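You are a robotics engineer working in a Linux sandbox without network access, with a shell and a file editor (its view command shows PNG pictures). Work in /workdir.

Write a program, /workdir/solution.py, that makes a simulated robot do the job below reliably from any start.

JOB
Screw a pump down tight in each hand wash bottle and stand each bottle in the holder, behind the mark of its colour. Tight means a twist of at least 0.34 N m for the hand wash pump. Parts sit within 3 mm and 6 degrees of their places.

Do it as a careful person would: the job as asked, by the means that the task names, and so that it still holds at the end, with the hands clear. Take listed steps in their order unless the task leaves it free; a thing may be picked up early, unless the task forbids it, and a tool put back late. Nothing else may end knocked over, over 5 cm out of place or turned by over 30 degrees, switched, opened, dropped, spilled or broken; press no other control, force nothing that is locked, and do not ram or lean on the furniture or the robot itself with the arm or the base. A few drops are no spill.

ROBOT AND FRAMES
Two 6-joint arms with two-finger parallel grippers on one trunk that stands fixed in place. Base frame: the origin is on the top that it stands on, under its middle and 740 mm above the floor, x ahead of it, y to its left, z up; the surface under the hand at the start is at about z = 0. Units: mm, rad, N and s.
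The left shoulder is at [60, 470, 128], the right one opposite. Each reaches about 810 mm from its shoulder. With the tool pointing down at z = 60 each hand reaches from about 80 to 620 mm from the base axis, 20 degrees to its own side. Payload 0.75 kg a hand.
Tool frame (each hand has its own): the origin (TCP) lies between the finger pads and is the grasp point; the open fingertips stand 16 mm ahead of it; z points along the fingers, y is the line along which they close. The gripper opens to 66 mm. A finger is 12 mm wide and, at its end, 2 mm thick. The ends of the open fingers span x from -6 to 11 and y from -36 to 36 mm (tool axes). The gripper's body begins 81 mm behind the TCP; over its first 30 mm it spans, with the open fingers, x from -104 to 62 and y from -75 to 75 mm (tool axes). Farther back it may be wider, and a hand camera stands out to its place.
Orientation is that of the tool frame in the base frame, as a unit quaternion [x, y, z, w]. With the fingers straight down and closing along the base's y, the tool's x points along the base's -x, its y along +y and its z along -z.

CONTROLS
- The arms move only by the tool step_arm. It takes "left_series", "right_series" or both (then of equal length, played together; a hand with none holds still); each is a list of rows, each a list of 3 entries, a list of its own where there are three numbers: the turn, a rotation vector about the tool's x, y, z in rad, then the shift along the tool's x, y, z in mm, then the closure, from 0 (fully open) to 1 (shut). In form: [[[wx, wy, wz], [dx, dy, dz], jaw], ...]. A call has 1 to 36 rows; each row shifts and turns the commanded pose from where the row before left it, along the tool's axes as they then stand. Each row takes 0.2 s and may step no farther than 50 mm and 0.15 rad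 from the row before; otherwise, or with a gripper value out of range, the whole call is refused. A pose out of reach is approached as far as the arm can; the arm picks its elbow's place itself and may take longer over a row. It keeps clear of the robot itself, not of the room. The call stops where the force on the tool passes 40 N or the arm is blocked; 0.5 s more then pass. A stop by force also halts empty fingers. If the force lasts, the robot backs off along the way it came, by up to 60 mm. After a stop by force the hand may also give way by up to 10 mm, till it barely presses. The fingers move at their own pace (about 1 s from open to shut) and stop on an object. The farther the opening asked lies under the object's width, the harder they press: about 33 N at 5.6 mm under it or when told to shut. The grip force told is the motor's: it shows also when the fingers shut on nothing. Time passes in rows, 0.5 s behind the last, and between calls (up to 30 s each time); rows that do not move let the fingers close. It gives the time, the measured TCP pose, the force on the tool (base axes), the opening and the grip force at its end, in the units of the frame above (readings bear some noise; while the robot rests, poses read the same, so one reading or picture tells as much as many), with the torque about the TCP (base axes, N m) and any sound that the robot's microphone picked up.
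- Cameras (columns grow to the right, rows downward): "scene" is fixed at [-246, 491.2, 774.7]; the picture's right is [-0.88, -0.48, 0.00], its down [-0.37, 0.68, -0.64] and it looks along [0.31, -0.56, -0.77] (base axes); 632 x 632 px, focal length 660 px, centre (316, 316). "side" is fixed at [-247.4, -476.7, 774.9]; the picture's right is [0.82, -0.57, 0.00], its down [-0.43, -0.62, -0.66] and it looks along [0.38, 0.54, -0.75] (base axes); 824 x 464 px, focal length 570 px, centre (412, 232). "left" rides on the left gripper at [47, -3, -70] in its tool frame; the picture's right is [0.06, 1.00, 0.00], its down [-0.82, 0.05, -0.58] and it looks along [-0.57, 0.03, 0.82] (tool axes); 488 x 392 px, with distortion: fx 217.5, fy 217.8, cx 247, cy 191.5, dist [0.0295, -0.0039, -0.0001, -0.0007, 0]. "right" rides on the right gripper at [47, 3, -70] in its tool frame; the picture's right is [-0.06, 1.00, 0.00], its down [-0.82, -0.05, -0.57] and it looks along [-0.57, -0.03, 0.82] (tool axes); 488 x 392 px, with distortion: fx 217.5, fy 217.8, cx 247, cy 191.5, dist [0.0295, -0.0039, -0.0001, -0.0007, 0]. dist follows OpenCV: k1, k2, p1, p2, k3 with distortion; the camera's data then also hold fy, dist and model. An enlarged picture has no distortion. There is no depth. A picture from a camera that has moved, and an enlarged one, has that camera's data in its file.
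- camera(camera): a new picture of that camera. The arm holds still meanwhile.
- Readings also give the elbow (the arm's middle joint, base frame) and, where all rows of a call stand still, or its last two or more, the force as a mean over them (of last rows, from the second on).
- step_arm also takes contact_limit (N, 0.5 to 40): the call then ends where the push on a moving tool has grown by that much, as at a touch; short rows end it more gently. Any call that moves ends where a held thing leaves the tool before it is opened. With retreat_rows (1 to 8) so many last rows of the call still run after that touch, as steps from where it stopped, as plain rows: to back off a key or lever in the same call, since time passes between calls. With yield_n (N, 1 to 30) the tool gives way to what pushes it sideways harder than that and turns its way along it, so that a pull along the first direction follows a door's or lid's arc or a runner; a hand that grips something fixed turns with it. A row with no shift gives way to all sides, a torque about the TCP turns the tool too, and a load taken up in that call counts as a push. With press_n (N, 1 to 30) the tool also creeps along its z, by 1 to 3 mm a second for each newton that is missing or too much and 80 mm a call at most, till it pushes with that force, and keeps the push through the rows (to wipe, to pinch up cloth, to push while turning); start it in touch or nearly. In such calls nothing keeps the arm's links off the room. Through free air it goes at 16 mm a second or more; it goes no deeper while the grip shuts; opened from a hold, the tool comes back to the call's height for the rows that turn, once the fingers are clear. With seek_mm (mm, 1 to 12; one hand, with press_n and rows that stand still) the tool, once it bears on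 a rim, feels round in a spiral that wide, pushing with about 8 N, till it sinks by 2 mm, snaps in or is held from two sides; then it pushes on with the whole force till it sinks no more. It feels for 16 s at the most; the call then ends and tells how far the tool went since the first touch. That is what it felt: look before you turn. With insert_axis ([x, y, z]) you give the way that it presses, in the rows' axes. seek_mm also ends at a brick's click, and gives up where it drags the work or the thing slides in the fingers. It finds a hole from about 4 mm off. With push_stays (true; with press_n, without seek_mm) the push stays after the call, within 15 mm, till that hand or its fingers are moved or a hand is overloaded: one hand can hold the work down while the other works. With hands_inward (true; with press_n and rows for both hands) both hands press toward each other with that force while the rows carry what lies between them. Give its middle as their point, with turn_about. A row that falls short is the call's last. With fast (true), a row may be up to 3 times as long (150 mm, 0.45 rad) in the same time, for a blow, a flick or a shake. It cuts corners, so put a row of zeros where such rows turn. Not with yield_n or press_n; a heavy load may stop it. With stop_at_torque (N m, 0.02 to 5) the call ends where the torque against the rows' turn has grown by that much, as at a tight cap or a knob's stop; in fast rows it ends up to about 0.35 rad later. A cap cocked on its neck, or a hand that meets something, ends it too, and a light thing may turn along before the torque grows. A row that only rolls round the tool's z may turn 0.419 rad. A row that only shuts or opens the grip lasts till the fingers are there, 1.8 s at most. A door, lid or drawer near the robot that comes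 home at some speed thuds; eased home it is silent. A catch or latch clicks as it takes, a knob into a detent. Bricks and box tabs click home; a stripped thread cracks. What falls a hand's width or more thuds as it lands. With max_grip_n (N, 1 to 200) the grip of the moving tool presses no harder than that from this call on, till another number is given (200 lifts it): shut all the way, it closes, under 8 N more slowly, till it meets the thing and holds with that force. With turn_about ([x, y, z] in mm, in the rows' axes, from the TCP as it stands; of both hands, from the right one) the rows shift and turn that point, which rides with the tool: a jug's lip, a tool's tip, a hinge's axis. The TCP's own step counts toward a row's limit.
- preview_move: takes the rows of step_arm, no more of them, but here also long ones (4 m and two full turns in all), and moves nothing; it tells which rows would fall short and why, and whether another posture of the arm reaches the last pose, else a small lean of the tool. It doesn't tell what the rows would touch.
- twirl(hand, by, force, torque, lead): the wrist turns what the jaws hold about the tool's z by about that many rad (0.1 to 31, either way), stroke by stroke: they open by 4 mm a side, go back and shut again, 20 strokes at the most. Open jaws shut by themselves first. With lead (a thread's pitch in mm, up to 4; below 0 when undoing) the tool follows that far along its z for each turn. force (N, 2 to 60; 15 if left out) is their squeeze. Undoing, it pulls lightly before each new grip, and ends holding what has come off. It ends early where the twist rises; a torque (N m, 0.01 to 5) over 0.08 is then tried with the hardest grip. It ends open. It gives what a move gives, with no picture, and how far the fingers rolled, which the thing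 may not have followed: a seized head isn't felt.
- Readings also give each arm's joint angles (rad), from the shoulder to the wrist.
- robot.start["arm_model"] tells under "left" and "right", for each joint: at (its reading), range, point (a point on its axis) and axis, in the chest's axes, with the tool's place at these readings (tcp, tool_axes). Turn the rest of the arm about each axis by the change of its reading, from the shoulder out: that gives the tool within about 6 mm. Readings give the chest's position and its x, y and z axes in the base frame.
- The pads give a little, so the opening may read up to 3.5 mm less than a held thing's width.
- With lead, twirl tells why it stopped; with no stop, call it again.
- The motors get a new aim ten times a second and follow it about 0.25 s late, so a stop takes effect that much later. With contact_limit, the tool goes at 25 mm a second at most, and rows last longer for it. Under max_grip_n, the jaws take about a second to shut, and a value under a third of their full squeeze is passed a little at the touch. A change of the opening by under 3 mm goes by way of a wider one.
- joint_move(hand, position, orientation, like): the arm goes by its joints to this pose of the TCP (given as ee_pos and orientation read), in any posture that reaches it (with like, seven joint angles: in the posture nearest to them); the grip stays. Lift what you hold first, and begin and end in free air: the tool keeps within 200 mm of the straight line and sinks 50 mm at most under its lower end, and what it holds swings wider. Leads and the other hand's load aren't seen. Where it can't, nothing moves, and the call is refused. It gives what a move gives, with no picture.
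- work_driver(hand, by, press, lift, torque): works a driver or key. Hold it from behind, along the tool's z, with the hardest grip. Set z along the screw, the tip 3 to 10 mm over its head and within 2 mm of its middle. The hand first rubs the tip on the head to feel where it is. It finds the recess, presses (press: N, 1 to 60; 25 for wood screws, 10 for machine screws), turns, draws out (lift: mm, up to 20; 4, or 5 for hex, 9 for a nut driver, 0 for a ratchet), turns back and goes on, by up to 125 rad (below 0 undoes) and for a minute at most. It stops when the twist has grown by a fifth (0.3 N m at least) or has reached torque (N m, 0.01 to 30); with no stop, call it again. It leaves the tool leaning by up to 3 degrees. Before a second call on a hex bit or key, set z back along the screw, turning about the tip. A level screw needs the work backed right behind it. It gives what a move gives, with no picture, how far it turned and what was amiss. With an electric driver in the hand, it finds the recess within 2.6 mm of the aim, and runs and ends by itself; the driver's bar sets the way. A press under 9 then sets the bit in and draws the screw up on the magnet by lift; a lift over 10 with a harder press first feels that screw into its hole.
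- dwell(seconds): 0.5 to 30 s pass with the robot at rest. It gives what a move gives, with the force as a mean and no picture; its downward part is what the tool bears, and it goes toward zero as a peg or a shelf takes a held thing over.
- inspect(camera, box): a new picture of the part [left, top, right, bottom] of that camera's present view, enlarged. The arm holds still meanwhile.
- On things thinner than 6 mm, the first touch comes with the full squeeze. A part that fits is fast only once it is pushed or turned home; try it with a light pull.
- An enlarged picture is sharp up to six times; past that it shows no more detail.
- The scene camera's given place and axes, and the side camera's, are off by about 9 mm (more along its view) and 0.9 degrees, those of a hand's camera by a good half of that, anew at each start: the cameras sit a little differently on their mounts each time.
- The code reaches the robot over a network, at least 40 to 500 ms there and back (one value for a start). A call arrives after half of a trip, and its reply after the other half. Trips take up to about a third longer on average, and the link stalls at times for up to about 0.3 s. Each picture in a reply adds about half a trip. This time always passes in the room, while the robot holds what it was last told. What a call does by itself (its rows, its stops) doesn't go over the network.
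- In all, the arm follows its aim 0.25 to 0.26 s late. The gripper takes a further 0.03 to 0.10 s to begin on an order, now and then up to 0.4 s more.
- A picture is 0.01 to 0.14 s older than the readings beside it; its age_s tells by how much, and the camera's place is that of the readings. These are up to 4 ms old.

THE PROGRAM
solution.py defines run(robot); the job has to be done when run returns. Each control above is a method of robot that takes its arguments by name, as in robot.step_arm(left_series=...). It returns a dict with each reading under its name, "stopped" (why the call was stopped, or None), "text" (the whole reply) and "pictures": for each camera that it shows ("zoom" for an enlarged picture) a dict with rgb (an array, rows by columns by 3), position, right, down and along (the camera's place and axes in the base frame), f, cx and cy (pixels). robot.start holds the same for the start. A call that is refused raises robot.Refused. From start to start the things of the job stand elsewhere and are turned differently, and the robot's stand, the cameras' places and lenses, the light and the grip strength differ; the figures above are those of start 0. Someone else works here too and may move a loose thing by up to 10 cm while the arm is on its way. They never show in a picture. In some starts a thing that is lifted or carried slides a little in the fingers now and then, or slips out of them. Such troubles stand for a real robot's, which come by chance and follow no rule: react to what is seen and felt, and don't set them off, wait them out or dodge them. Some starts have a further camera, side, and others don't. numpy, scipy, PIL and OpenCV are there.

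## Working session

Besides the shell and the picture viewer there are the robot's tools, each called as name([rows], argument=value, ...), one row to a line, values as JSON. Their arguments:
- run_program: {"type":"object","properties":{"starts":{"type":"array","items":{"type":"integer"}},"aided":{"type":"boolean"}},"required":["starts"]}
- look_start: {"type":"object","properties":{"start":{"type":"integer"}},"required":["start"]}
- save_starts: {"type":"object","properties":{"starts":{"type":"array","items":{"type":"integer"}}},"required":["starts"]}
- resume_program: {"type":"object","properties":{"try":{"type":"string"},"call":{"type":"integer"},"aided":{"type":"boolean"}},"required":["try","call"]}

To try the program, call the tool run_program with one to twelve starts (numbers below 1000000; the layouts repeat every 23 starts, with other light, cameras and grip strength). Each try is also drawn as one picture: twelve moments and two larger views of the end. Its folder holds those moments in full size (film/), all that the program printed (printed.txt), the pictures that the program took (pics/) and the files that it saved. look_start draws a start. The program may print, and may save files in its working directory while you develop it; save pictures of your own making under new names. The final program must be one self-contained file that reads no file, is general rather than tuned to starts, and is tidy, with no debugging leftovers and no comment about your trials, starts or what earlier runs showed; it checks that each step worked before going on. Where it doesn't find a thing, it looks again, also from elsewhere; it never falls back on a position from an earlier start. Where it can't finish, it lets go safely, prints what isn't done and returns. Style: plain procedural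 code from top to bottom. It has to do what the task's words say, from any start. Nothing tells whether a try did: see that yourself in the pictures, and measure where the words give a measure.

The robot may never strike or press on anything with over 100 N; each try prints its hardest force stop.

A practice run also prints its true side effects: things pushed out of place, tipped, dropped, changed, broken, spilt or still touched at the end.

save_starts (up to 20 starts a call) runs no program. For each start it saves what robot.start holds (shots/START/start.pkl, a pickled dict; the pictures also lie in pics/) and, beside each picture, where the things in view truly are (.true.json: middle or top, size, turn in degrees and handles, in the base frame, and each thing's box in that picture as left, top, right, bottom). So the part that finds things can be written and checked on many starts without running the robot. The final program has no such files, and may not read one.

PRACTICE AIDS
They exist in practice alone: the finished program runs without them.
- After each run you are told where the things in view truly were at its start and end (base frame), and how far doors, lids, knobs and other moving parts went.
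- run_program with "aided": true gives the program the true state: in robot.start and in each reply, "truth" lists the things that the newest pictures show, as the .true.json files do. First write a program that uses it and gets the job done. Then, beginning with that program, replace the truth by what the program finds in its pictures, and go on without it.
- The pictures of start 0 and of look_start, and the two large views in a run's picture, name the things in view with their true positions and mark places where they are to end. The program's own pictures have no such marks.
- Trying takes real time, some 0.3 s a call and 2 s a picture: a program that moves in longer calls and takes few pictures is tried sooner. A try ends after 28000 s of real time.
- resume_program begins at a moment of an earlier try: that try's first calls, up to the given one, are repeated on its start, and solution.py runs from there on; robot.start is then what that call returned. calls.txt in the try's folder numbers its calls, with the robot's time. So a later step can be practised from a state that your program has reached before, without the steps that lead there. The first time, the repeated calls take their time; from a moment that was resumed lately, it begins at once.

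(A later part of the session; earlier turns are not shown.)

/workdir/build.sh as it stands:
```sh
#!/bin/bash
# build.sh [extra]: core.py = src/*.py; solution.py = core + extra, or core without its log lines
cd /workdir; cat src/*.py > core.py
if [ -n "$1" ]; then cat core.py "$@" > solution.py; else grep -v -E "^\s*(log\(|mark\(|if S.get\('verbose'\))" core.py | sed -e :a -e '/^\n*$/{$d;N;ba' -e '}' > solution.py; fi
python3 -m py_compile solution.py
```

```bash
cd /workdir && ./build.sh x_dev.py && cat x_dev.py && cat sum.sh show.sh && sed -n 1,330p core.py
```

```text
import pickle,sys,time,traceback
np.set_printoptions(precision=2,suppress=True,linewidth=200)
def log(*a):
    with open('log.txt','a') as f: print('%6.1f'%S['now'].get('time_s',0),'#%d'%CALLS[0],*[fmt(x) for x in a],file=f)
def fmt(x):
    if isinstance(x,(tuple,list)): return '('+' '.join(fmt(y) for y in x)+')'
    if isinstance(x,np.ndarray) and x.shape==(4,4): return str(untwist(x))
    if isinstance(x,float): return '%.2f'%x
    return str(x)
def save_state(name='state.pkl'):
    pickle.dump({k:v for k,v in S.items() if k not in ('robot','failures')},open(name,'wb'))
def mark(text):
    if 'robot' in S: save_state('s%d.pkl'%CALLS[0])
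    log('MARK',text,'cpu %.0f'%time.process_time(),{n:(T[:3,3].round(1).tolist()) for n,T in S['things'].items()})
CALLS=[0]
class Counting:
    def __init__(s,r): s.r=r; s.start=r.start; s.Refused=r.Refused
    def __getattr__(s,k):
        f=getattr(s.r,k)
        def g(**kw):
            r=f(**kw); CALLS[0]+=1
            if r.get('stopped'): log('   STOP',r['stopped'])
            known=('time_s','left_','right_','chest','left joints allow','right joints allow','stops so far')
            extra=[l for l in r.get('text','').split('\n') if l and not l.startswith(known)]
            if extra and k=='step_arm': log('   TEXT',str(extra)[:300])
            return r
        return g
def load_state(robot,path,calls=0):
    S.update(pickle.load(open(path,'rb'))); S['robot']=Counting(robot); S['failures']=(Trouble,robot.Refused); CALLS[0]=calls
    if 'left_ee_pos' in robot.start: S['now']=robot.start
def ft(hand):
    n=S['now']; return 'F',np.array(n.get(hand+'_mean force',n[hand+'_contact_force'])),'M',np.array(n[hand+'_torque']),'w',n[hand+'_grip_width'],n[hand+'_grip_force']
def snap(*cams):
    for c in cams:
        if c in S['lens']: S['robot'].camera(camera=c)
_picture=picture
def picture(camera,points=None):
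    v=_picture(camera,points)
    pickle.dump(dict({k:x for k,x in v.items() if k not in ('rgb','light','white','blue','purple')},state={k:S[k] for k in ('things','collar','tight','now','left','right')}),open('v%d.pkl'%CALLS[0],'wb'))
    return v
_let_go=let_go
def let_go():
    log('Trouble:',sys.exc_info()[1],'@','>'.join(f.name for f in traceback.extract_tb(sys.exc_info()[2])[1:])); mark('trouble'); _let_go(); mark('let go')
_run=run
def run(robot):
    _run(Counting(robot)); mark('end')
#!/bin/bash
for d in runs/$1_*; do echo "== $d"; grep -E "Trouble|MOVED|STOP|TIGHT|TEXT${2:+|$2}" $d/log.txt | cut -c1-190 | awk '!(/TEXT/ && n++>2)'; grep -E "While|Not done|Error" $d/printed.txt; done
#!/bin/bash
grep -v -E "refind|cal (left|right)" runs/$1/log.txt | cut -c1-${2:-170}
"""Screws a pump into each hand wash bottle and stands each bottle in the holder.

Lengths are in mm and angles in rad. A pose is a 4 x 4 matrix in the base frame.
"""
from contextlib import contextmanager
from itertools import islice

import cv2
import numpy as np
from scipy.optimize import least_squares
from scipy.sparse.csgraph import dijkstra
from scipy.spatial.distance import cdist
from scipy.spatial.transform import Rotation

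HANDS = ("left", "right")
OTHER = {"left": "right", "right": "left"}
COLOURS = ("blue", "purple")
UP = np.array([0.0, 0.0, 1.0])

# What the program knows: the robot, its last readings, each arm's state and the things found.
S = {}


class Trouble(Exception):
    """A step did not work; the message says which."""


# ---------------------------------------------------------------- geometry

def unit(v):
    return np.asarray(v, float) / np.linalg.norm(v)


def rot(v):
    return cv2.Rodrigues(np.asarray(v, float))[0]


def pose(R, p):
    T = np.eye(4)
    T[:3, :3], T[:3, 3] = R, p
    return T


def inv(T):
    return pose(T[:3, :3].T, -T[:3, :3].T @ T[:3, 3])


def apply(T, P):
    return np.asarray(P, float) @ T[:3, :3].T + T[:3, 3]


def twist(v):
    """The pose that turns by the rotation vector v[:3] and shifts by v[3:]."""
    return pose(rot(v[:3]), v[3:])


def untwist(T):
    return np.r_[Rotation.from_matrix(T[:3, :3]).as_rotvec(), T[:3, 3]]


def frame(p, z, x):
    """The pose at p with its z along z and its x as near to x as may be."""
    z = unit(z)
    x = unit(np.asarray(x, float) - z * np.dot(x, z))
    return pose(np.c_[x, np.cross(z, x), z], p)


def flat(x, y, yaw=0.0, z=0.0):
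    return pose(rot([0, 0, yaw]), [x, y, z])


def moved(T, shift):
    return pose(T[:3, :3], T[:3, 3] + shift)


def heading(angle):
    return np.array([np.cos(angle), np.sin(angle), 0.0])


def bearing(v):
    return np.arctan2(v[1], v[0])


def levelled(T):
    return flat(T[0, 3], T[1, 3], bearing(T[:3, 0]))


def lean(T):
    return np.arccos(np.clip(T[2, 2], -1, 1))


# ---------------------------------------------------------------- the arms' kinematics

SHOULDER = {"left": np.array([60.0, 470.0, 128.0]), "right": np.array([60.0, -470.0, 128.0])}
SENSE = {"left": -1.0, "right": 1.0}
UPPER_ARM = np.array([59.55, 0.0, 300.0])
FOREARM, WRIST_TO_TCP = 300.0, 199.8
# The joints' ranges, less a margin; the elbow and the wrist also keep off their straight postures.
LOW = np.array([-2.9, -1.7, 0.42, -2.95, 0.25, -2.98])
HIGH = np.array([2.9, 1.17, 3.0, 2.95, 2.15, 2.98])
# The wrist's roll is planned between minus and plus this angle.
ROLL = 2.85
OPEN = 66.0


def turns(axis, angles):
    R = np.zeros((len(angles), 3, 3))
    i, j = (axis + 1) % 3, (axis + 2) % 3
    R[:, axis, axis] = 1
    R[:, i, i] = R[:, j, j] = np.cos(angles)
    R[:, j, i] = np.sin(angles)
    R[:, i, j] = -np.sin(angles)
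    return R


def chain(hand, Q):
    """Tool poses, elbows and wrists for rows of joint angles."""
    Q, s = np.atleast_2d(Q), SENSE[hand]
    R = turns(2, s * Q[:, 0]) @ turns(1, Q[:, 1])
    elbow = SHOULDER[hand] + R @ UPPER_ARM
    R = R @ turns(1, Q[:, 2])
    wrist = elbow + FOREARM * R[:, :, 2]
    T = np.tile(np.eye(4), (len(Q), 1, 1))
    T[:, :3, :3] = R @ turns(2, s * Q[:, 3]) @ turns(1, Q[:, 4]) @ turns(2, s * Q[:, 5])
    T[:, :3, 3] = wrist + WRIST_TO_TCP * T[:, :3, 2]
    base = S[hand]["base"]
    return base @ T, apply(base, elbow), apply(base, wrist)


def fk(hand, q):
    return chain(hand, q)[0][0]


def ik(hand, T):
    """Rows of joint angles (elbow up, wrist bent forward) for tool poses; NaN out of reach."""
    T, s = inv(S[hand]["base"]) @ np.reshape(T, (-1, 4, 4)), SENSE[hand]
    w = T[:, :3, 3] - WRIST_TO_TCP * T[:, :3, 2] - SHOULDER[hand]
    d, upper = np.linalg.norm(w, axis=1), np.linalg.norm(UPPER_ARM)
    yaw, slope = np.arctan2(w[:, 1], w[:, 0]), np.arccos(w[:, 2] / d)
    with np.errstate(invalid="ignore"):
        q2 = slope - np.arccos((upper ** 2 + d ** 2 - FOREARM ** 2) / (2 * upper * d))
        fore = slope + np.arccos((FOREARM ** 2 + d ** 2 - upper ** 2) / (2 * FOREARM * d))
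    q2 -= np.arctan2(UPPER_ARM[0], UPPER_ARM[2])
    M = turns(1, -fore) @ turns(2, -yaw) @ T[:, :3, :3]
    return np.c_[s * yaw, q2, fore - q2, s * np.arctan2(M[:, 1, 2], M[:, 0, 2]),
                 np.arccos(np.clip(M[:, 2, 2], -1, 1)), s * np.arctan2(M[:, 2, 1], -M[:, 2, 0])]


def slack(hand, Q):
    """How far each row of true joint angles is from its nearest limit; below 0 out of reach."""
    Q = np.atleast_2d(Q) - S[hand]["offset"]
    return np.nan_to_num(np.minimum(Q - LOW, HIGH - Q).min(1), nan=-1.0)


def least_slack(hand):
    """The least slack that the arm's next move may have; it allows for an arm that rests past a limit."""
    return min(-0.04, slack(hand, angles(hand))[0] - 0.03)


def motor_angles(hand):
    """The joints as the motors read them, made finer by the TCP's reading."""
    now = S["now"]
    q = np.array(now[hand + "_joint angles"])[[0, 1, 3, 4, 5, 6]]
    P = chain(hand, q + np.r_[np.zeros((1, 6)), 1e-4 * np.eye(6)])[0][:, :3, 3]
    J = (P[1:] - P[0]).T / 1e-4
    miss = apply(S[hand]["base"], now[hand + "_ee_pos"]) - P[0]
    return q + J.T @ np.linalg.solve(J @ J.T + 1e4 * np.eye(3), miss)


def angles(hand):
    return motor_angles(hand) + S[hand]["offset"]


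def tool(hand):
    return fk(hand, angles(hand))


def width(hand):
    return S["now"][hand + "_grip_width"]


# ---------------------------------------------------------------- moving the soft joints

# How far each joint trails its command through friction.
FRICTION = np.array([4.0, 9.0, 8.5, 4.0, 2.5, 5.0]) * 1e-3


def sag(hand, Q):
    """How far the shoulder and the elbow come to rest below their commands."""
    T, elbow, wrist = chain(hand, Q)
    out = np.c_[np.cos(SENSE[hand] * Q[:, 0]), np.sin(SENSE[hand] * Q[:, 0])]
    e, w, t = (((P - SHOULDER[hand])[:, :2] * out).sum(1) for P in (elbow, wrist, T[:, :3, 3]))
    load = 0.35 * S[hand]["laden"]
    forearm = (1.25 + load) * (w - e) + (0.38 + load) * (t - w)
    drop = np.zeros_like(Q)
    drop[:, 1] = 2.4e-5 * ((2.25 + load) * e + forearm)
    drop[:, 2] = 2.6e-5 * forearm
    return drop


def rest_command(hand):
    """The command under which the arm would rest where it is now."""
    q = motor_angles(hand)
    return q - sag(hand, q[None])[0]


def step(hand, rows, **options):
    S["now"] = S["robot"].step_arm(**{hand + "_series": rows}, **options)
    return S["now"]["stopped"]


def follow(hand, Q, **options):
    """Runs through rows of true joint angles, one in 0.2 s. Returns why it stopped, or None."""
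    arm = S[hand]
    Q = np.atleast_2d(Q) - arm["offset"]
    last, commands = motor_angles(hand), [arm["command"]]
    for q, drop in zip(Q, sag(hand, Q)):
        arm["drag"] = np.clip(arm["drag"] + 4 * (q - last), -FRICTION, FRICTION)
        commands.append(q - drop + arm["drag"])
        last = q
    T = chain(hand, np.array(commands))[0]
    rows = []
    for a, b in zip(T, T[1:]):
        d = untwist(inv(a) @ b)
        n = int(max(np.linalg.norm(d[:3]) / 0.145, np.linalg.norm(d[3:]) / 49)) + 1
        for k in range(n):
            shift = rot(-d[:3] * k / n) @ d[3:] / n
            rows.append([(d[:3] / n).tolist(), shift.tolist(), arm["jaw"]])
    for i in range(0, len(rows), 36):
        stopped = step(hand, rows[i:i + 36], **options)
        if stopped:
            arm["command"], arm["drag"] = rest_command(hand), np.zeros(6)
            return stopped
    arm["command"] = commands[-1]
    return None


def paced(hand, Q, speed):
    """Rows along a path of joint angles, at speed mm a row, with a soft start and stop."""
    Q = np.array(Q)
    T = chain(hand, Q)[0]
    length = np.maximum(np.linalg.norm(np.diff(T[:, :3, 3], axis=0), axis=1),
                        260 * np.abs(np.diff(Q, axis=0)).max(1))
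    along = np.r_[0, np.cumsum(length + 1e-9)]
    n = int(np.ceil(along[-1] / speed)) + 3
    k = np.arange(n)
    s = np.cumsum(np.minimum(1, np.minimum((k + 1) / 2.5, ((n - k) / 4) ** 1.5)))
    return np.array([np.interp(s / s[-1] * along[-1], along, column) for column in Q.T]).T


def line(hand, A, B):
    """Joint angles along the straight line from one tool pose to another."""
    d = untwist(inv(A) @ B)
    n = int(max(np.linalg.norm(d[:3]) / 0.06, np.linalg.norm(d[3:]) / 10)) + 2
    return ik(hand, [A @ twist(d * t) for t in np.linspace(0, 1, n)])


def settle(hand, q, within=1.0):
    """Nudges an arm in free air till its TCP is that near to where the joint angles put it."""
    for _ in range(4):
        error = angles(hand) - q
        miss = np.linalg.norm(tool(hand)[:3, 3] - fk(hand, q)[:3, 3])
        if S.get('verbose'): log('  settle',hand,tool(hand)[:3,3]-fk(hand,q)[:3,3],error*1000,*ft(hand))
        if miss < within and np.abs(error).max() < 0.02:
            return
        if miss > 2.5 or np.abs(error).max() > 0.02:
            S[hand]["command"] = S[hand]["command"] + 0.8 * error
        stopped = follow(hand, [q, q])
        if stopped:
            raise Trouble(f"the {hand} arm was stopped near where it is sent: {stopped}")
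    if np.linalg.norm(tool(hand)[:3, 3] - fk(hand, q)[:3, 3]) > 4 + 3 * within:
        if "robot's body" in S["now"]["text"]:
            S[hand]["barred"].append(q)
        raise Trouble(f"the {hand} arm does not get to where it is sent")


def slide(hand, T, speed=10, within=None, **options):
    """Moves the tool along a straight line. Returns why it stopped, or None."""
    Q = line(hand, tool(hand), T)
    if slack(hand, Q).min() < least_slack(hand):
        raise Trouble(f"a pose is out of the {hand} arm's reach")
    stopped = follow(hand, paced(hand, Q, speed), **options)
    if within and not stopped:
        settle(hand, Q[-1], within)
    return stopped


def set_jaws(hand, opening, **options):
    """Opens or shuts the fingers, and returns the opening that they come to."""
    S[hand]["jaw"] = max(1 - opening / OPEN, 0.0)
    still = [[0, 0, 0], [0, 0, 0], S[hand]["jaw"]]
    step(hand, [still], **options)
    for _ in range(4):
        before = width(hand)
        step(hand, [still])
        if abs(width(hand) - before) < 0.4:
            break
    return width(hand)


# ---------------------------------------------------------------- keeping clear

# Balls (x, y, z, radius) that cover the gripper's body, a bottle and a pump in their own frames.
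# A bottle's frame is at its foot. A pump's is amid its collar, z to the head and x along the nozzle.
BALLS = {
    "gripper": [(x, y, -90, 20) for x in (-8, 10) for y in (-58, -29, 0, 29, 58)]
    + [(52, 0, -86, 12), (48, 0, -100, 14), (0, 0, -125, 32), (0, 0, -165, 35), (0, 0, -200, 38),
       (-42, 0, -122, 20), (-80, 10, -122, 27), (-80, -10, -122, 27), (-98, 0, -126, 15)],
    "bottle": [(18 * np.cos(a), 18 * np.sin(a), 12, 12) for a in np.arange(6) * np.pi / 3]
    + [(0, 0, 36, 31), (0, 0, 66, 31), (0, 0, 100, 16)],
    "pump": [(0, 0, 0, 17), (0, 0, 22, 13), (18, 0, 25, 8), (36, 0, 23, 8), (0, 0, -22, 8),
             (0, 0, -38, 5), (1, 0, -53, 4), (2, 0, -68, 4), (3, 0, -83, 4), (4, 0, -97, 4)],
}
FINGER = [(1, 2, 11, 5), (1, 4, 0, 7), (1, 9, -14, 11), (-9, 14, -30, 11), (9, 14, -30, 11),
          (-16, 18, -46, 12), (16, 18, -46, 12), (-21, 20, -61, 12), (21, 20, -61, 12)]
ARM_BALLS = 11
HOLDER_HALF = np.array([95.0, 50.0, 14.0])
LEAFLET_HALF = np.array([210.0, 97.0, 133.0])
LEAFLET_FACE = unit([0.0, -265.0, 160.0])


def kind(name):
    return name.split()[-1]


def placed(T, name):
    """The balls (x, y, z, radius) of a thing at T; those of a bottle include the pump that is in it."""
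    balls = np.array(BALLS[kind(name)], float)
    if name in S["collar"]:
        balls = np.r_[balls, np.add(BALLS["pump"][:4], [0, 0, S["collar"][name], 0])]
```

run_program(starts=[23004,23001,23009,23010,23011,23012,23013,23014,23015,23016,23017,23019])

```text
start 23004: the program ran to its end; ended at 749 s after 484 calls; force stops 0; side effects: none; picture: runs/041_start23004/film.png
truly, at the start (base frame, mm): bottle holder middle [145.0, 80.0, 14.0], turned -81.0 degrees; hand wash bottle middle [143.0, -130.0, 56.0], turned 62.0 degrees; hand wash bottle middle [178.0, 231.0, 56.0], turned -79.0 degrees; hand wash pump middle [28.0, 319.0, 11.0], turned -116.0 degrees; hand wash pump middle [219.0, -245.0, 11.0], turned -78.0 degrees; hand wash leaflet middle [455.0, 113.0, 133.0], turned -82.0 degrees
truly, at the end (base frame, mm): bottle holder middle [145.0, 80.0, 14.0], turned -81.0 degrees; hand wash bottle middle [141.0, 128.0, 64.0], turned 60.0 degrees; hand wash bottle middle [159.0, 36.0, 64.0], turned 28.0 degrees; hand wash pump middle [161.0, 22.0, 80.0], turned -81.0 degrees; hand wash pump middle [144.0, 115.0, 80.0], turned -80.0 degrees; hand wash leaflet middle [455.0, 113.0, 133.0], turned -82.0 degrees
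Both pumps are tight and both bottles stand in the holder.

start 23001: the program ran to its end; ended at 871 s after 470 calls; force stops 0; side effects: none; picture: runs/041_start23001/film.png
truly, at the start (base frame, mm): bottle holder middle [229.0, 90.0, 14.0], turned 94.0 degrees; hand wash bottle middle [184.0, -84.0, 56.0], turned -143.0 degrees; hand wash bottle middle [28.0, 134.0, 56.0], turned -76.0 degrees; hand wash pump middle [106.0, 286.0, 11.0], turned -76.0 degrees; hand wash pump middle [175.0, -297.0, 11.0], turned -93.0 degrees; hand wash leaflet middle [456.0, 79.0, 133.0], turned -98.0 degrees
truly, at the end (base frame, mm): bottle holder middle [229.0, 90.0, 14.0], turned 94.0 degrees; hand wash bottle middle [224.0, 43.0, 64.0], turned 41.0 degrees; hand wash bottle middle [219.0, 137.0, 64.0], turned 145.0 degrees; hand wash pump middle [218.0, 150.0, 80.0], turned 94.0 degrees; hand wash pump middle [223.0, 57.0, 80.0], turned 94.0 degrees
Both pumps are tight and both bottles stand in the holder.

start 23009: the program ran to its end; ended at 862 s after 508 calls; force stops 0; side effects: none; picture: runs/041_start23009/film.png
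truly, at the start (base frame, mm): bottle holder middle [148.0, -38.0, 14.0], turned -65.0 degrees; hand wash bottle middle [-4.0, -211.0, 56.0], turned -95.0 degrees; hand wash bottle middle [67.0, 181.0, 56.0], turned 9.0 degrees; hand wash pump middle [196.0, 269.0, 11.0], turned -132.0 degrees; hand wash pump middle [240.0, -240.0, 11.0], turned -93.0 degrees; hand wash leaflet middle [399.0, 64.0, 133.0], turned -95.0 degrees
truly, at the end (base frame, mm): bottle holder middle [148.0, -38.0, 14.0], turned -65.0 degrees; hand wash bottle middle [134.0, 8.0, 64.0], turned -97.0 degrees; hand wash bottle middle [174.0, -78.0, 64.0], turned 55.0 degrees; hand wash pump middle [179.0, -90.0, 80.0], turned -65.0 degrees; hand wash pump middle [139.0, -4.0, 80.0], turned -66.0 degrees; hand wash leaflet middle [399.0, 64.0, 133.0], turned -95.0 degrees
Both pumps are tight and both bottles stand in the holder.

start 23010: the program ran to its end; ended at 1049 s after 515 calls; force stops 0; side effects: none; picture: runs/041_start23010/film.png
truly, at the start (base frame, mm): bottle holder middle [185.0, 23.0, 14.0], turned -82.0 degrees; hand wash bottle middle [170.0, -152.0, 56.0], turned 174.0 degrees; hand wash bottle middle [15.0, 145.0, 56.0], turned -94.0 degrees; hand wash pump middle [130.0, 207.0, 11.0], turned -89.0 degrees; hand wash pump middle [144.0, -302.0, 11.0], turned -48.0 degrees; hand wash leaflet middle [381.0, 108.0, 133.0], turned -87.0 degrees
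truly, at the end (base frame, mm): bottle holder middle [185.0, 23.0, 14.0], turned -82.0 degrees; hand wash bottle middle [183.0, 73.0, 64.0], turned 64.0 degrees; hand wash bottle middle [195.0, -22.0, 64.0], turned -46.0 degrees; hand wash pump middle [197.0, -36.0, 80.0], turned -82.0 degrees; hand wash pump middle [185.0, 60.0, 80.0], turned -82.0 degrees; hand wash leaflet middle [381.0, 108.0, 133.0], turned -87.0 degrees
Both pumps are tight and both bottles stand in the holder.

start 23011: the program ran to its end; ended at 973 s after 518 calls; force stops 0; side effects: none; picture: runs/041_start23011/film.png
truly, at the start (base frame, mm): bottle holder middle [205.0, -86.0, 14.0], turned 105.0 degrees; hand wash bottle middle [51.0, -137.0, 56.0], turned -60.0 degrees; hand wash bottle middle [150.0, 107.0, 56.0], turned -88.0 degrees; hand wash pump middle [206.0, 265.0, 11.0], turned -107.0 degrees; hand wash pump middle [123.0, -323.0, 11.0], turned -79.0 degrees; hand wash leaflet middle [439.0, -17.0, 133.0], turned -93.0 degrees
truly, at the end (base frame, mm): bottle holder middle [205.0, -86.0, 14.0], turned 105.0 degrees; hand wash bottle middle [210.0, -135.0, 64.0], turned 119.0 degrees; hand wash bottle middle [186.0, -43.0, 64.0], turned 145.0 degrees; hand wash pump middle [182.0, -30.0, 80.0], turned 105.0 degrees; hand wash pump middle [206.0, -122.0, 80.0], turned 105.0 degrees
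Both pumps are tight and both bottles stand in the holder.

start 23012: the program ran to its end; ended at 588 s after 339 calls; force stops 0; side effects: none; picture: runs/041_start23012/film.png
truly, at the start (base frame, mm): bottle holder middle [223.0, 82.0, 14.0], turned -107.0 degrees; hand wash bottle middle [71.0, -144.0, 56.0], turned 68.0 degrees; hand wash bottle middle [17.0, 196.0, 56.0], turned -54.0 degrees; hand wash pump middle [203.0, 307.0, 11.0], turned -113.0 degrees; hand wash pump middle [109.0, -269.0, 11.0], turned -79.0 degrees; hand wash leaflet middle [450.0, 130.0, 133.0], turned -93.0 degrees
truly, at the end (base frame, mm): bottle holder middle [223.0, 82.0, 14.0], turned -107.0 degrees; hand wash bottle middle [71.0, -144.0, 56.0], turned 68.0 degrees; hand wash bottle middle [17.0, 196.0, 56.0], turned -54.0 degrees; hand wash pump middle [203.0, 307.0, 11.0], turned -113.0 degrees; hand wash pump middle [109.0, -269.0, 11.0], turned -79.0 degrees; hand wash leaflet middle [450.0, 130.0, 133.0], turned -93.0 degrees
Trouble: the first pump was not found
Trouble: the first pump was not found
Trouble: the first pump was not found
Trouble: the first pump was not found
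Trouble: the first pump was not found
Trouble: the first pump was not found
Trouble: the first pump was not found
Trouble: the first pump was not found
Not done: the blue bottle has no tight pump.
Not done: the blue bottle is not in the holder.
Not done: the purple bottle has no tight pump.
Not done: the purple bottle is not in the holder.

start 23013: the program ran to its end; ended at 861 s after 481 calls; force stops 0; side effects: none; picture: runs/041_start23013/film.png
truly, at the start (base frame, mm): bottle holder middle [201.0, 65.0, 14.0], turned -79.0 degrees; hand wash bottle middle [68.0, -103.0, 56.0], turned -157.0 degrees; hand wash bottle middle [155.0, 265.0, 56.0], turned -109.0 degrees; hand wash pump middle [277.0, 407.0, 11.0], turned -95.0 degrees; hand wash pump middle [131.0, -209.0, 11.0], turned -104.0 degrees; hand wash leaflet middle [464.0, 132.0, 133.0], turned -91.0 degrees
truly, at the end (base frame, mm): bottle holder middle [201.0, 65.0, 14.0], turned -79.0 degrees; hand wash bottle middle [197.0, 112.0, 64.0], turned 97.0 degrees; hand wash bottle middle [216.0, 22.0, 64.0], turned -72.0 degrees; hand wash pump middle [219.0, 9.0, 80.0], turned -79.0 degrees; hand wash pump middle [200.0, 98.0, 80.0], turned -79.0 degrees; hand wash leaflet middle [464.0, 132.0, 133.0], turned -91.0 degrees
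Both pumps are tight and both bottles stand in the holder.

start 23014: the program ran to its end; ended at 746 s after 451 calls; force stops 0; side effects: none; picture: runs/041_start23014/film.png
truly, at the start (base frame, mm): bottle holder middle [227.0, 40.0, 14.0], turned -92.0 degrees; hand wash bottle middle [112.0, -96.0, 56.0], turned 3.0 degrees; hand wash bottle middle [58.0, 102.0, 56.0], turned 126.0 degrees; hand wash pump middle [213.0, 306.0, 11.0], turned -130.0 degrees; hand wash pump middle [100.0, -186.0, 11.0], turned -90.0 degrees; hand wash leaflet middle [420.0, -36.0, 133.0], turned -93.0 degrees
truly, at the end (base frame, mm): bottle holder middle [227.0, 40.0, 14.0], turned -92.0 degrees; hand wash bottle middle [234.0, 87.0, 64.0], turned -114.0 degrees; hand wash bottle middle [231.0, -7.0, 64.0], turned 162.0 degrees; hand wash pump middle [231.0, -20.0, 80.0], turned -92.0 degrees; hand wash pump middle [234.0, 74.0, 80.0], turned -92.0 degrees
Both pumps are tight and both bottles stand in the holder.

start 23015: the program ran to its end; ended at 823 s after 472 calls; force stops 0; side effects: none; picture: runs/041_start23015/film.png
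truly, at the start (base frame, mm): bottle holder middle [193.0, 66.0, 14.0], turned -97.0 degrees; hand wash bottle middle [3.0, -124.0, 56.0], turned 160.0 degrees; hand wash bottle middle [20.0, 197.0, 56.0], turned 89.0 degrees; hand wash pump middle [84.0, 313.0, 11.0], turned -68.0 degrees; hand wash pump middle [164.0, -140.0, 11.0], turned -43.0 degrees; hand wash leaflet middle [430.0, 32.0, 133.0], turned -85.0 degrees
truly, at the end (base frame, mm): bottle holder middle [193.0, 66.0, 14.0], turned -97.0 degrees; hand wash bottle middle [204.0, 111.0, 64.0], turned 40.0 degrees; hand wash bottle middle [193.0, 20.0, 64.0], turned -137.0 degrees; hand wash pump middle [191.0, 7.0, 80.0], turned -97.0 degrees; hand wash pump middle [202.0, 98.0, 80.0], turned -98.0 degrees
Both pumps are tight and both bottles stand in the holder.

start 23016: the program ran to its end; ended at 751 s after 465 calls; force stops 0; side effects: none; picture: runs/041_start23016/film.png
truly, at the start (base frame, mm): bottle holder middle [238.0, 42.0, 14.0], turned -96.0 degrees; hand wash bottle middle [135.0, -112.0, 56.0], turned -87.0 degrees; hand wash bottle middle [68.0, 179.0, 56.0], turned 95.0 degrees; hand wash pump middle [162.0, 285.0, 11.0], turned -71.0 degrees; hand wash pump middle [284.0, -237.0, 11.0], turned -68.0 degrees; hand wash leaflet middle [435.0, 90.0, 133.0], turned -96.0 degrees
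truly, at the end (base frame, mm): bottle holder middle [238.0, 42.0, 14.0], turned -96.0 degrees; hand wash bottle middle [248.0, 88.0, 64.0], turned 170.0 degrees; hand wash bottle middle [238.0, -4.0, 64.0], turned 129.0 degrees; hand wash pump middle [236.0, -17.0, 80.0], turned -96.0 degrees; hand wash pump middle [247.0, 74.0, 80.0], turned -96.0 degrees; hand wash leaflet middle [435.0, 90.0, 133.0], turned -96.0 degrees
Both pumps are tight and both bottles stand in the holder.

start 23017: the program ran to its end; ended at 718 s after 438 calls; force stops 0; side effects: none; picture: runs/041_start23017/film.png
truly, at the start (base frame, mm): bottle holder middle [213.0, 28.0, 14.0], turned -81.0 degrees; hand wash bottle middle [34.0, -206.0, 56.0], turned 93.0 degrees; hand wash bottle middle [92.0, 151.0, 56.0], turned -130.0 degrees; hand wash pump middle [227.0, 336.0, 11.0], turned -100.0 degrees; hand wash pump middle [306.0, -244.0, 11.0], turned -87.0 degrees; hand wash leaflet middle [473.0, 41.0, 133.0], turned -94.0 degrees
truly, at the end (base frame, mm): bottle holder middle [213.0, 28.0, 14.0], turned -81.0 degrees; hand wash bottle middle [212.0, 78.0, 64.0], turned 87.0 degrees; hand wash bottle middle [225.0, -18.0, 64.0], turned -84.0 degrees; hand wash pump middle [227.0, -32.0, 80.0], turned -81.0 degrees; hand wash pump middle [215.0, 65.0, 80.0], turned -81.0 degrees
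Both pumps are tight and both bottles stand in the holder.

start 23019: the program ran to its end; ended at 830 s after 459 calls; force stops 0; side effects: none; picture: runs/041_start23019/film.png
truly, at the start (base frame, mm): bottle holder middle [194.0, 17.0, 14.0], turned -97.0 degrees; hand wash bottle middle [145.0, -133.0, 56.0], turned -102.0 degrees; hand wash bottle middle [227.0, 174.0, 56.0], turned 27.0 degrees; hand wash pump middle [66.0, 302.0, 11.0], turned -88.0 degrees; hand wash pump middle [99.0, -295.0, 11.0], turned -59.0 degrees; hand wash leaflet middle [412.0, 41.0, 133.0], turned -92.0 degrees
truly, at the end (base frame, mm): bottle holder middle [194.0, 17.0, 14.0], turned -97.0 degrees; hand wash bottle middle [206.0, 63.0, 64.0], turned 139.0 degrees; hand wash bottle middle [194.0, -29.0, 64.0], turned 133.0 degrees; hand wash pump middle [192.0, -43.0, 80.0], turned -97.0 degrees; hand wash pump middle [204.0, 50.0, 80.0], turned -97.0 degrees
Both pumps are tight and both bottles stand in the holder.
```

```bash
cd /workdir && ./sum.sh 041 | cut -c1-170 | head -120; ./show.sh 041_start23012 | head -60
```

```text
== runs/041_start23001
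 462.6 #235 TIGHT blue bottle 0.54 0.40 106.73
 730.8 #389 TIGHT purple bottle 0.52 0.40 107.88
== runs/041_start23004
 356.1 #210 TIGHT blue bottle 0.56 0.43 108.36
 631.4 #400 TIGHT purple bottle 0.51 0.40 107.69
== runs/041_start23009
 469.1 #260 TIGHT blue bottle 0.54 0.42 107.85
 723.8 #414 TIGHT purple bottle 0.52 0.41 107.63
== runs/041_start23010
 536.8 #247 TIGHT blue bottle 0.60 0.41 107.73
 887.5 #428 TIGHT purple bottle 0.53 0.40 107.04
== runs/041_start23011
 505.8 #254 TIGHT blue bottle 0.53 0.42 108.32
 818.1 #430 TIGHT purple bottle 0.55 0.41 107.23
== runs/041_start23012
 198.4 #85 Trouble: the first pump was not found @ work>survey>confirm>examine
 247.8 #119 Trouble: the first pump was not found @ work>survey>confirm>examine
 302.3 #153 Trouble: the first pump was not found @ work>survey>confirm>examine
 355.4 #189 Trouble: the first pump was not found @ work>survey>confirm>examine
 415.5 #227 Trouble: the first pump was not found @ work>survey>confirm>examine
 471.8 #263 Trouble: the first pump was not found @ work>survey>confirm>examine
 530.2 #300 Trouble: the first pump was not found @ work>survey>confirm>examine
 584.7 #338 Trouble: the first pump was not found @ work>survey>confirm>examine
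Not done: the blue bottle has no tight pump.
Not done: the blue bottle is not in the holder.
Not done: the purple bottle has no tight pump.
Not done: the purple bottle is not in the holder.
== runs/041_start23013
 402.1 #205 TIGHT blue bottle 0.51 0.40 108.08
 712.1 #387 TIGHT purple bottle 0.55 0.40 107.12
== runs/041_start23014
 373.1 #204 TIGHT blue bottle 0.52 0.40 107.43
 635.5 #379 TIGHT purple bottle 0.53 0.40 107.57
== runs/041_start23015
 431.3 #234 TIGHT blue bottle 0.58 0.43 108.87
 679.2 #384 TIGHT purple bottle 0.53 0.40 107.38
== runs/041_start23016
 410.9 #239 TIGHT blue bottle 0.51 0.41 107.71
 637.1 #386 TIGHT purple bottle 0.58 0.40 107.21
== runs/041_start23017
 345.1 #189 TIGHT blue bottle 0.51 0.40 107.85
 604.5 #359 TIGHT purple bottle 0.51 0.40 107.23
== runs/041_start23019
 422.3 #215 TIGHT blue bottle 0.61 0.42 108.11
 697.4 #380 TIGHT purple bottle 0.53 0.40 107.56
 198.4 #85 Trouble: the first pump was not found @ work>survey>confirm>examine
 198.4 #85 MARK trouble cpu 22 {'leaflet': [452.2, 113.8, -0.8], 'holder': [223.8, 79.4, 0.0], 'blue bottle': [68.7, -145.1, 0.0], 'purple bottle': [18.4, 195.2, -0.0], '
 202.4 #86 MARK let go cpu 22 {'leaflet': [452.2, 113.8, -0.8], 'holder': [223.8, 79.4, 0.0], 'blue bottle': [68.7, -145.1, 0.0], 'purple bottle': [18.4, 195.2, -0.0], 's
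 205.6 #91 collar [  69.24 -144.15  115.68] [ 0.01 -0.01  1.  ] 0.14 86
 211.3 #95 collar [ 13.82 197.36 122.55] [0.06 0.06 1.  ] 0.34 83
 247.8 #119 Trouble: the first pump was not found @ work>survey>confirm>examine
 247.8 #119 MARK trouble cpu 35 {'leaflet': [452.1, 123.1, 1.5], 'holder': [224.1, 79.4, 0.1], 'blue bottle': [69.1, -145.0, -0.0], 'purple bottle': [18.6, 195.6, -0.0], 
 253.6 #120 MARK let go cpu 35 {'leaflet': [452.1, 123.1, 1.5], 'holder': [224.1, 79.4, 0.1], 'blue bottle': [69.1, -145.0, -0.0], 'purple bottle': [18.6, 195.6, -0.0], '
 256.8 #125 collar [  69.06 -143.04  122.61] [-0.09 -0.09  0.99] 0.32 118
 263.7 #129 collar [ 19.89 195.99 114.4 ] [-0.02 -0.    1.  ] 0.17 71
 302.3 #153 Trouble: the first pump was not found @ work>survey>confirm>examine
 302.3 #153 MARK trouble cpu 46 {'leaflet': [452.0, 123.7, 1.6], 'holder': [224.1, 79.7, 0.1], 'blue bottle': [68.9, -145.0, -0.0], 'purple bottle': [18.2, 195.1, -0.0], 
 306.2 #154 MARK let go cpu 46 {'leaflet': [452.0, 123.7, 1.6], 'holder': [224.1, 79.7, 0.1], 'blue bottle': [68.9, -145.0, -0.0], 'purple bottle': [18.2, 195.1, -0.0], '
 309.3 #159 collar [  67.11 -147.81  125.83] [-0.01  0.12  0.99] 0.29 68
 315.2 #163 collar [ 15.88 200.78 119.06] [0.04 0.1  0.99] 0.34 84
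 355.4 #189 Trouble: the first pump was not found @ work>survey>confirm>examine
 355.4 #189 MARK trouble cpu 59 {'leaflet': [453.2, 122.9, 1.8], 'holder': [225.0, 78.8, 0.2], 'blue bottle': [69.0, -144.8, -0.0], 'purple bottle': [18.3, 195.3, -0.0], 
 363.1 #190 MARK let go cpu 59 {'leaflet': [453.2, 122.9, 1.8], 'holder': [225.0, 78.8, 0.2], 'blue bottle': [69.0, -144.8, -0.0], 'purple bottle': [18.3, 195.3, -0.0], '
 366.2 #195 collar [  69.38 -145.72  115.14] [0.01 0.   1.  ] 0.13 99
 372.4 #199 collar [ 17.83 195.59 117.49] [-0.02  0.    1.  ] 0.15 73
 415.5 #227 Trouble: the first pump was not found @ work>survey>confirm>examine
 415.5 #227 MARK trouble cpu 72 {'leaflet': [452.5, 123.2, 1.7], 'holder': [224.5, 79.2, 0.1], 'blue bottle': [69.2, -145.3, 0.0], 'purple bottle': [18.4, 195.3, 0.0], 's
 422.4 #228 MARK let go cpu 72 {'leaflet': [452.5, 123.2, 1.7], 'holder': [224.5, 79.2, 0.1], 'blue bottle': [69.2, -145.3, 0.0], 'purple bottle': [18.4, 195.3, 0.0], 'se
 426.4 #234 collar [  70.11 -143.66  115.71] [-0.01 -0.    1.  ] 0.19 86
 433.1 #239 collar [ 18.18 196.81 115.71] [-0. -0.  1.] 0.10 87
 471.8 #263 Trouble: the first pump was not found @ work>survey>confirm>examine
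 471.8 #263 MARK trouble cpu 85 {'leaflet': [452.3, 123.3, 1.6], 'holder': [224.3, 79.5, 0.1], 'blue bottle': [68.9, -145.1, -0.0], 'purple bottle': [18.6, 195.2, -0.0], 
 477.5 #264 MARK let go cpu 85 {'leaflet': [452.3, 123.3, 1.6], 'holder': [224.3, 79.5, 0.1], 'blue bottle': [68.9, -145.1, -0.0], 'purple bottle': [18.6, 195.2, -0.0], '
 480.6 #269 collar [  69.46 -145.35  114.88] [0.01 0.   1.  ] 0.15 105
 486.9 #273 collar [ 19.91 195.51 114.42] [0. 0. 1.] 0.14 78
 530.2 #300 Trouble: the first pump was not found @ work>survey>confirm>examine
 530.2 #300 MARK trouble cpu 99 {'leaflet': [453.0, 122.7, 1.8], 'holder': [224.9, 78.7, 0.2], 'blue bottle': [69.2, -144.9, -0.1], 'purple bottle': [18.7, 196.4, -0.0], 
 534.0 #301 MARK let go cpu 99 {'leaflet': [453.0, 122.7, 1.8], 'holder': [224.9, 78.7, 0.2], 'blue bottle': [69.2, -144.9, -0.1], 'purple bottle': [18.7, 196.4, -0.0], '
 537.5 #306 collar [  68.11 -145.82  115.79] [0. 0. 1.] 0.05 90
 544.6 #311 collar [ 18.03 196.85 115.55] [-0.    0.01  1.  ] 0.07 108
 584.7 #338 Trouble: the first pump was not found @ work>survey>confirm>examine
 584.7 #338 MARK trouble cpu 111 {'leaflet': [453.1, 123.4, 1.8], 'holder': [225.1, 79.3, 0.1], 'blue bottle': [69.2, -145.8, -0.0], 'purple bottle': [18.8, 195.6, -0.0],
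 588.4 #339 MARK let go cpu 111 {'leaflet': [453.1, 123.4, 1.8], 'holder': [225.1, 79.3, 0.1], 'blue bottle': [69.2, -145.8, -0.0], 'purple bottle': [18.8, 195.6, -0.0], 
 588.4 #339 MARK end cpu 111 {'leaflet': [453.1, 123.4, 1.8], 'holder': [225.1, 79.3, 0.1], 'blue bottle': [69.2, -145.8, -0.0], 'purple bottle': [18.8, 195.6, -0.0], 'se
```

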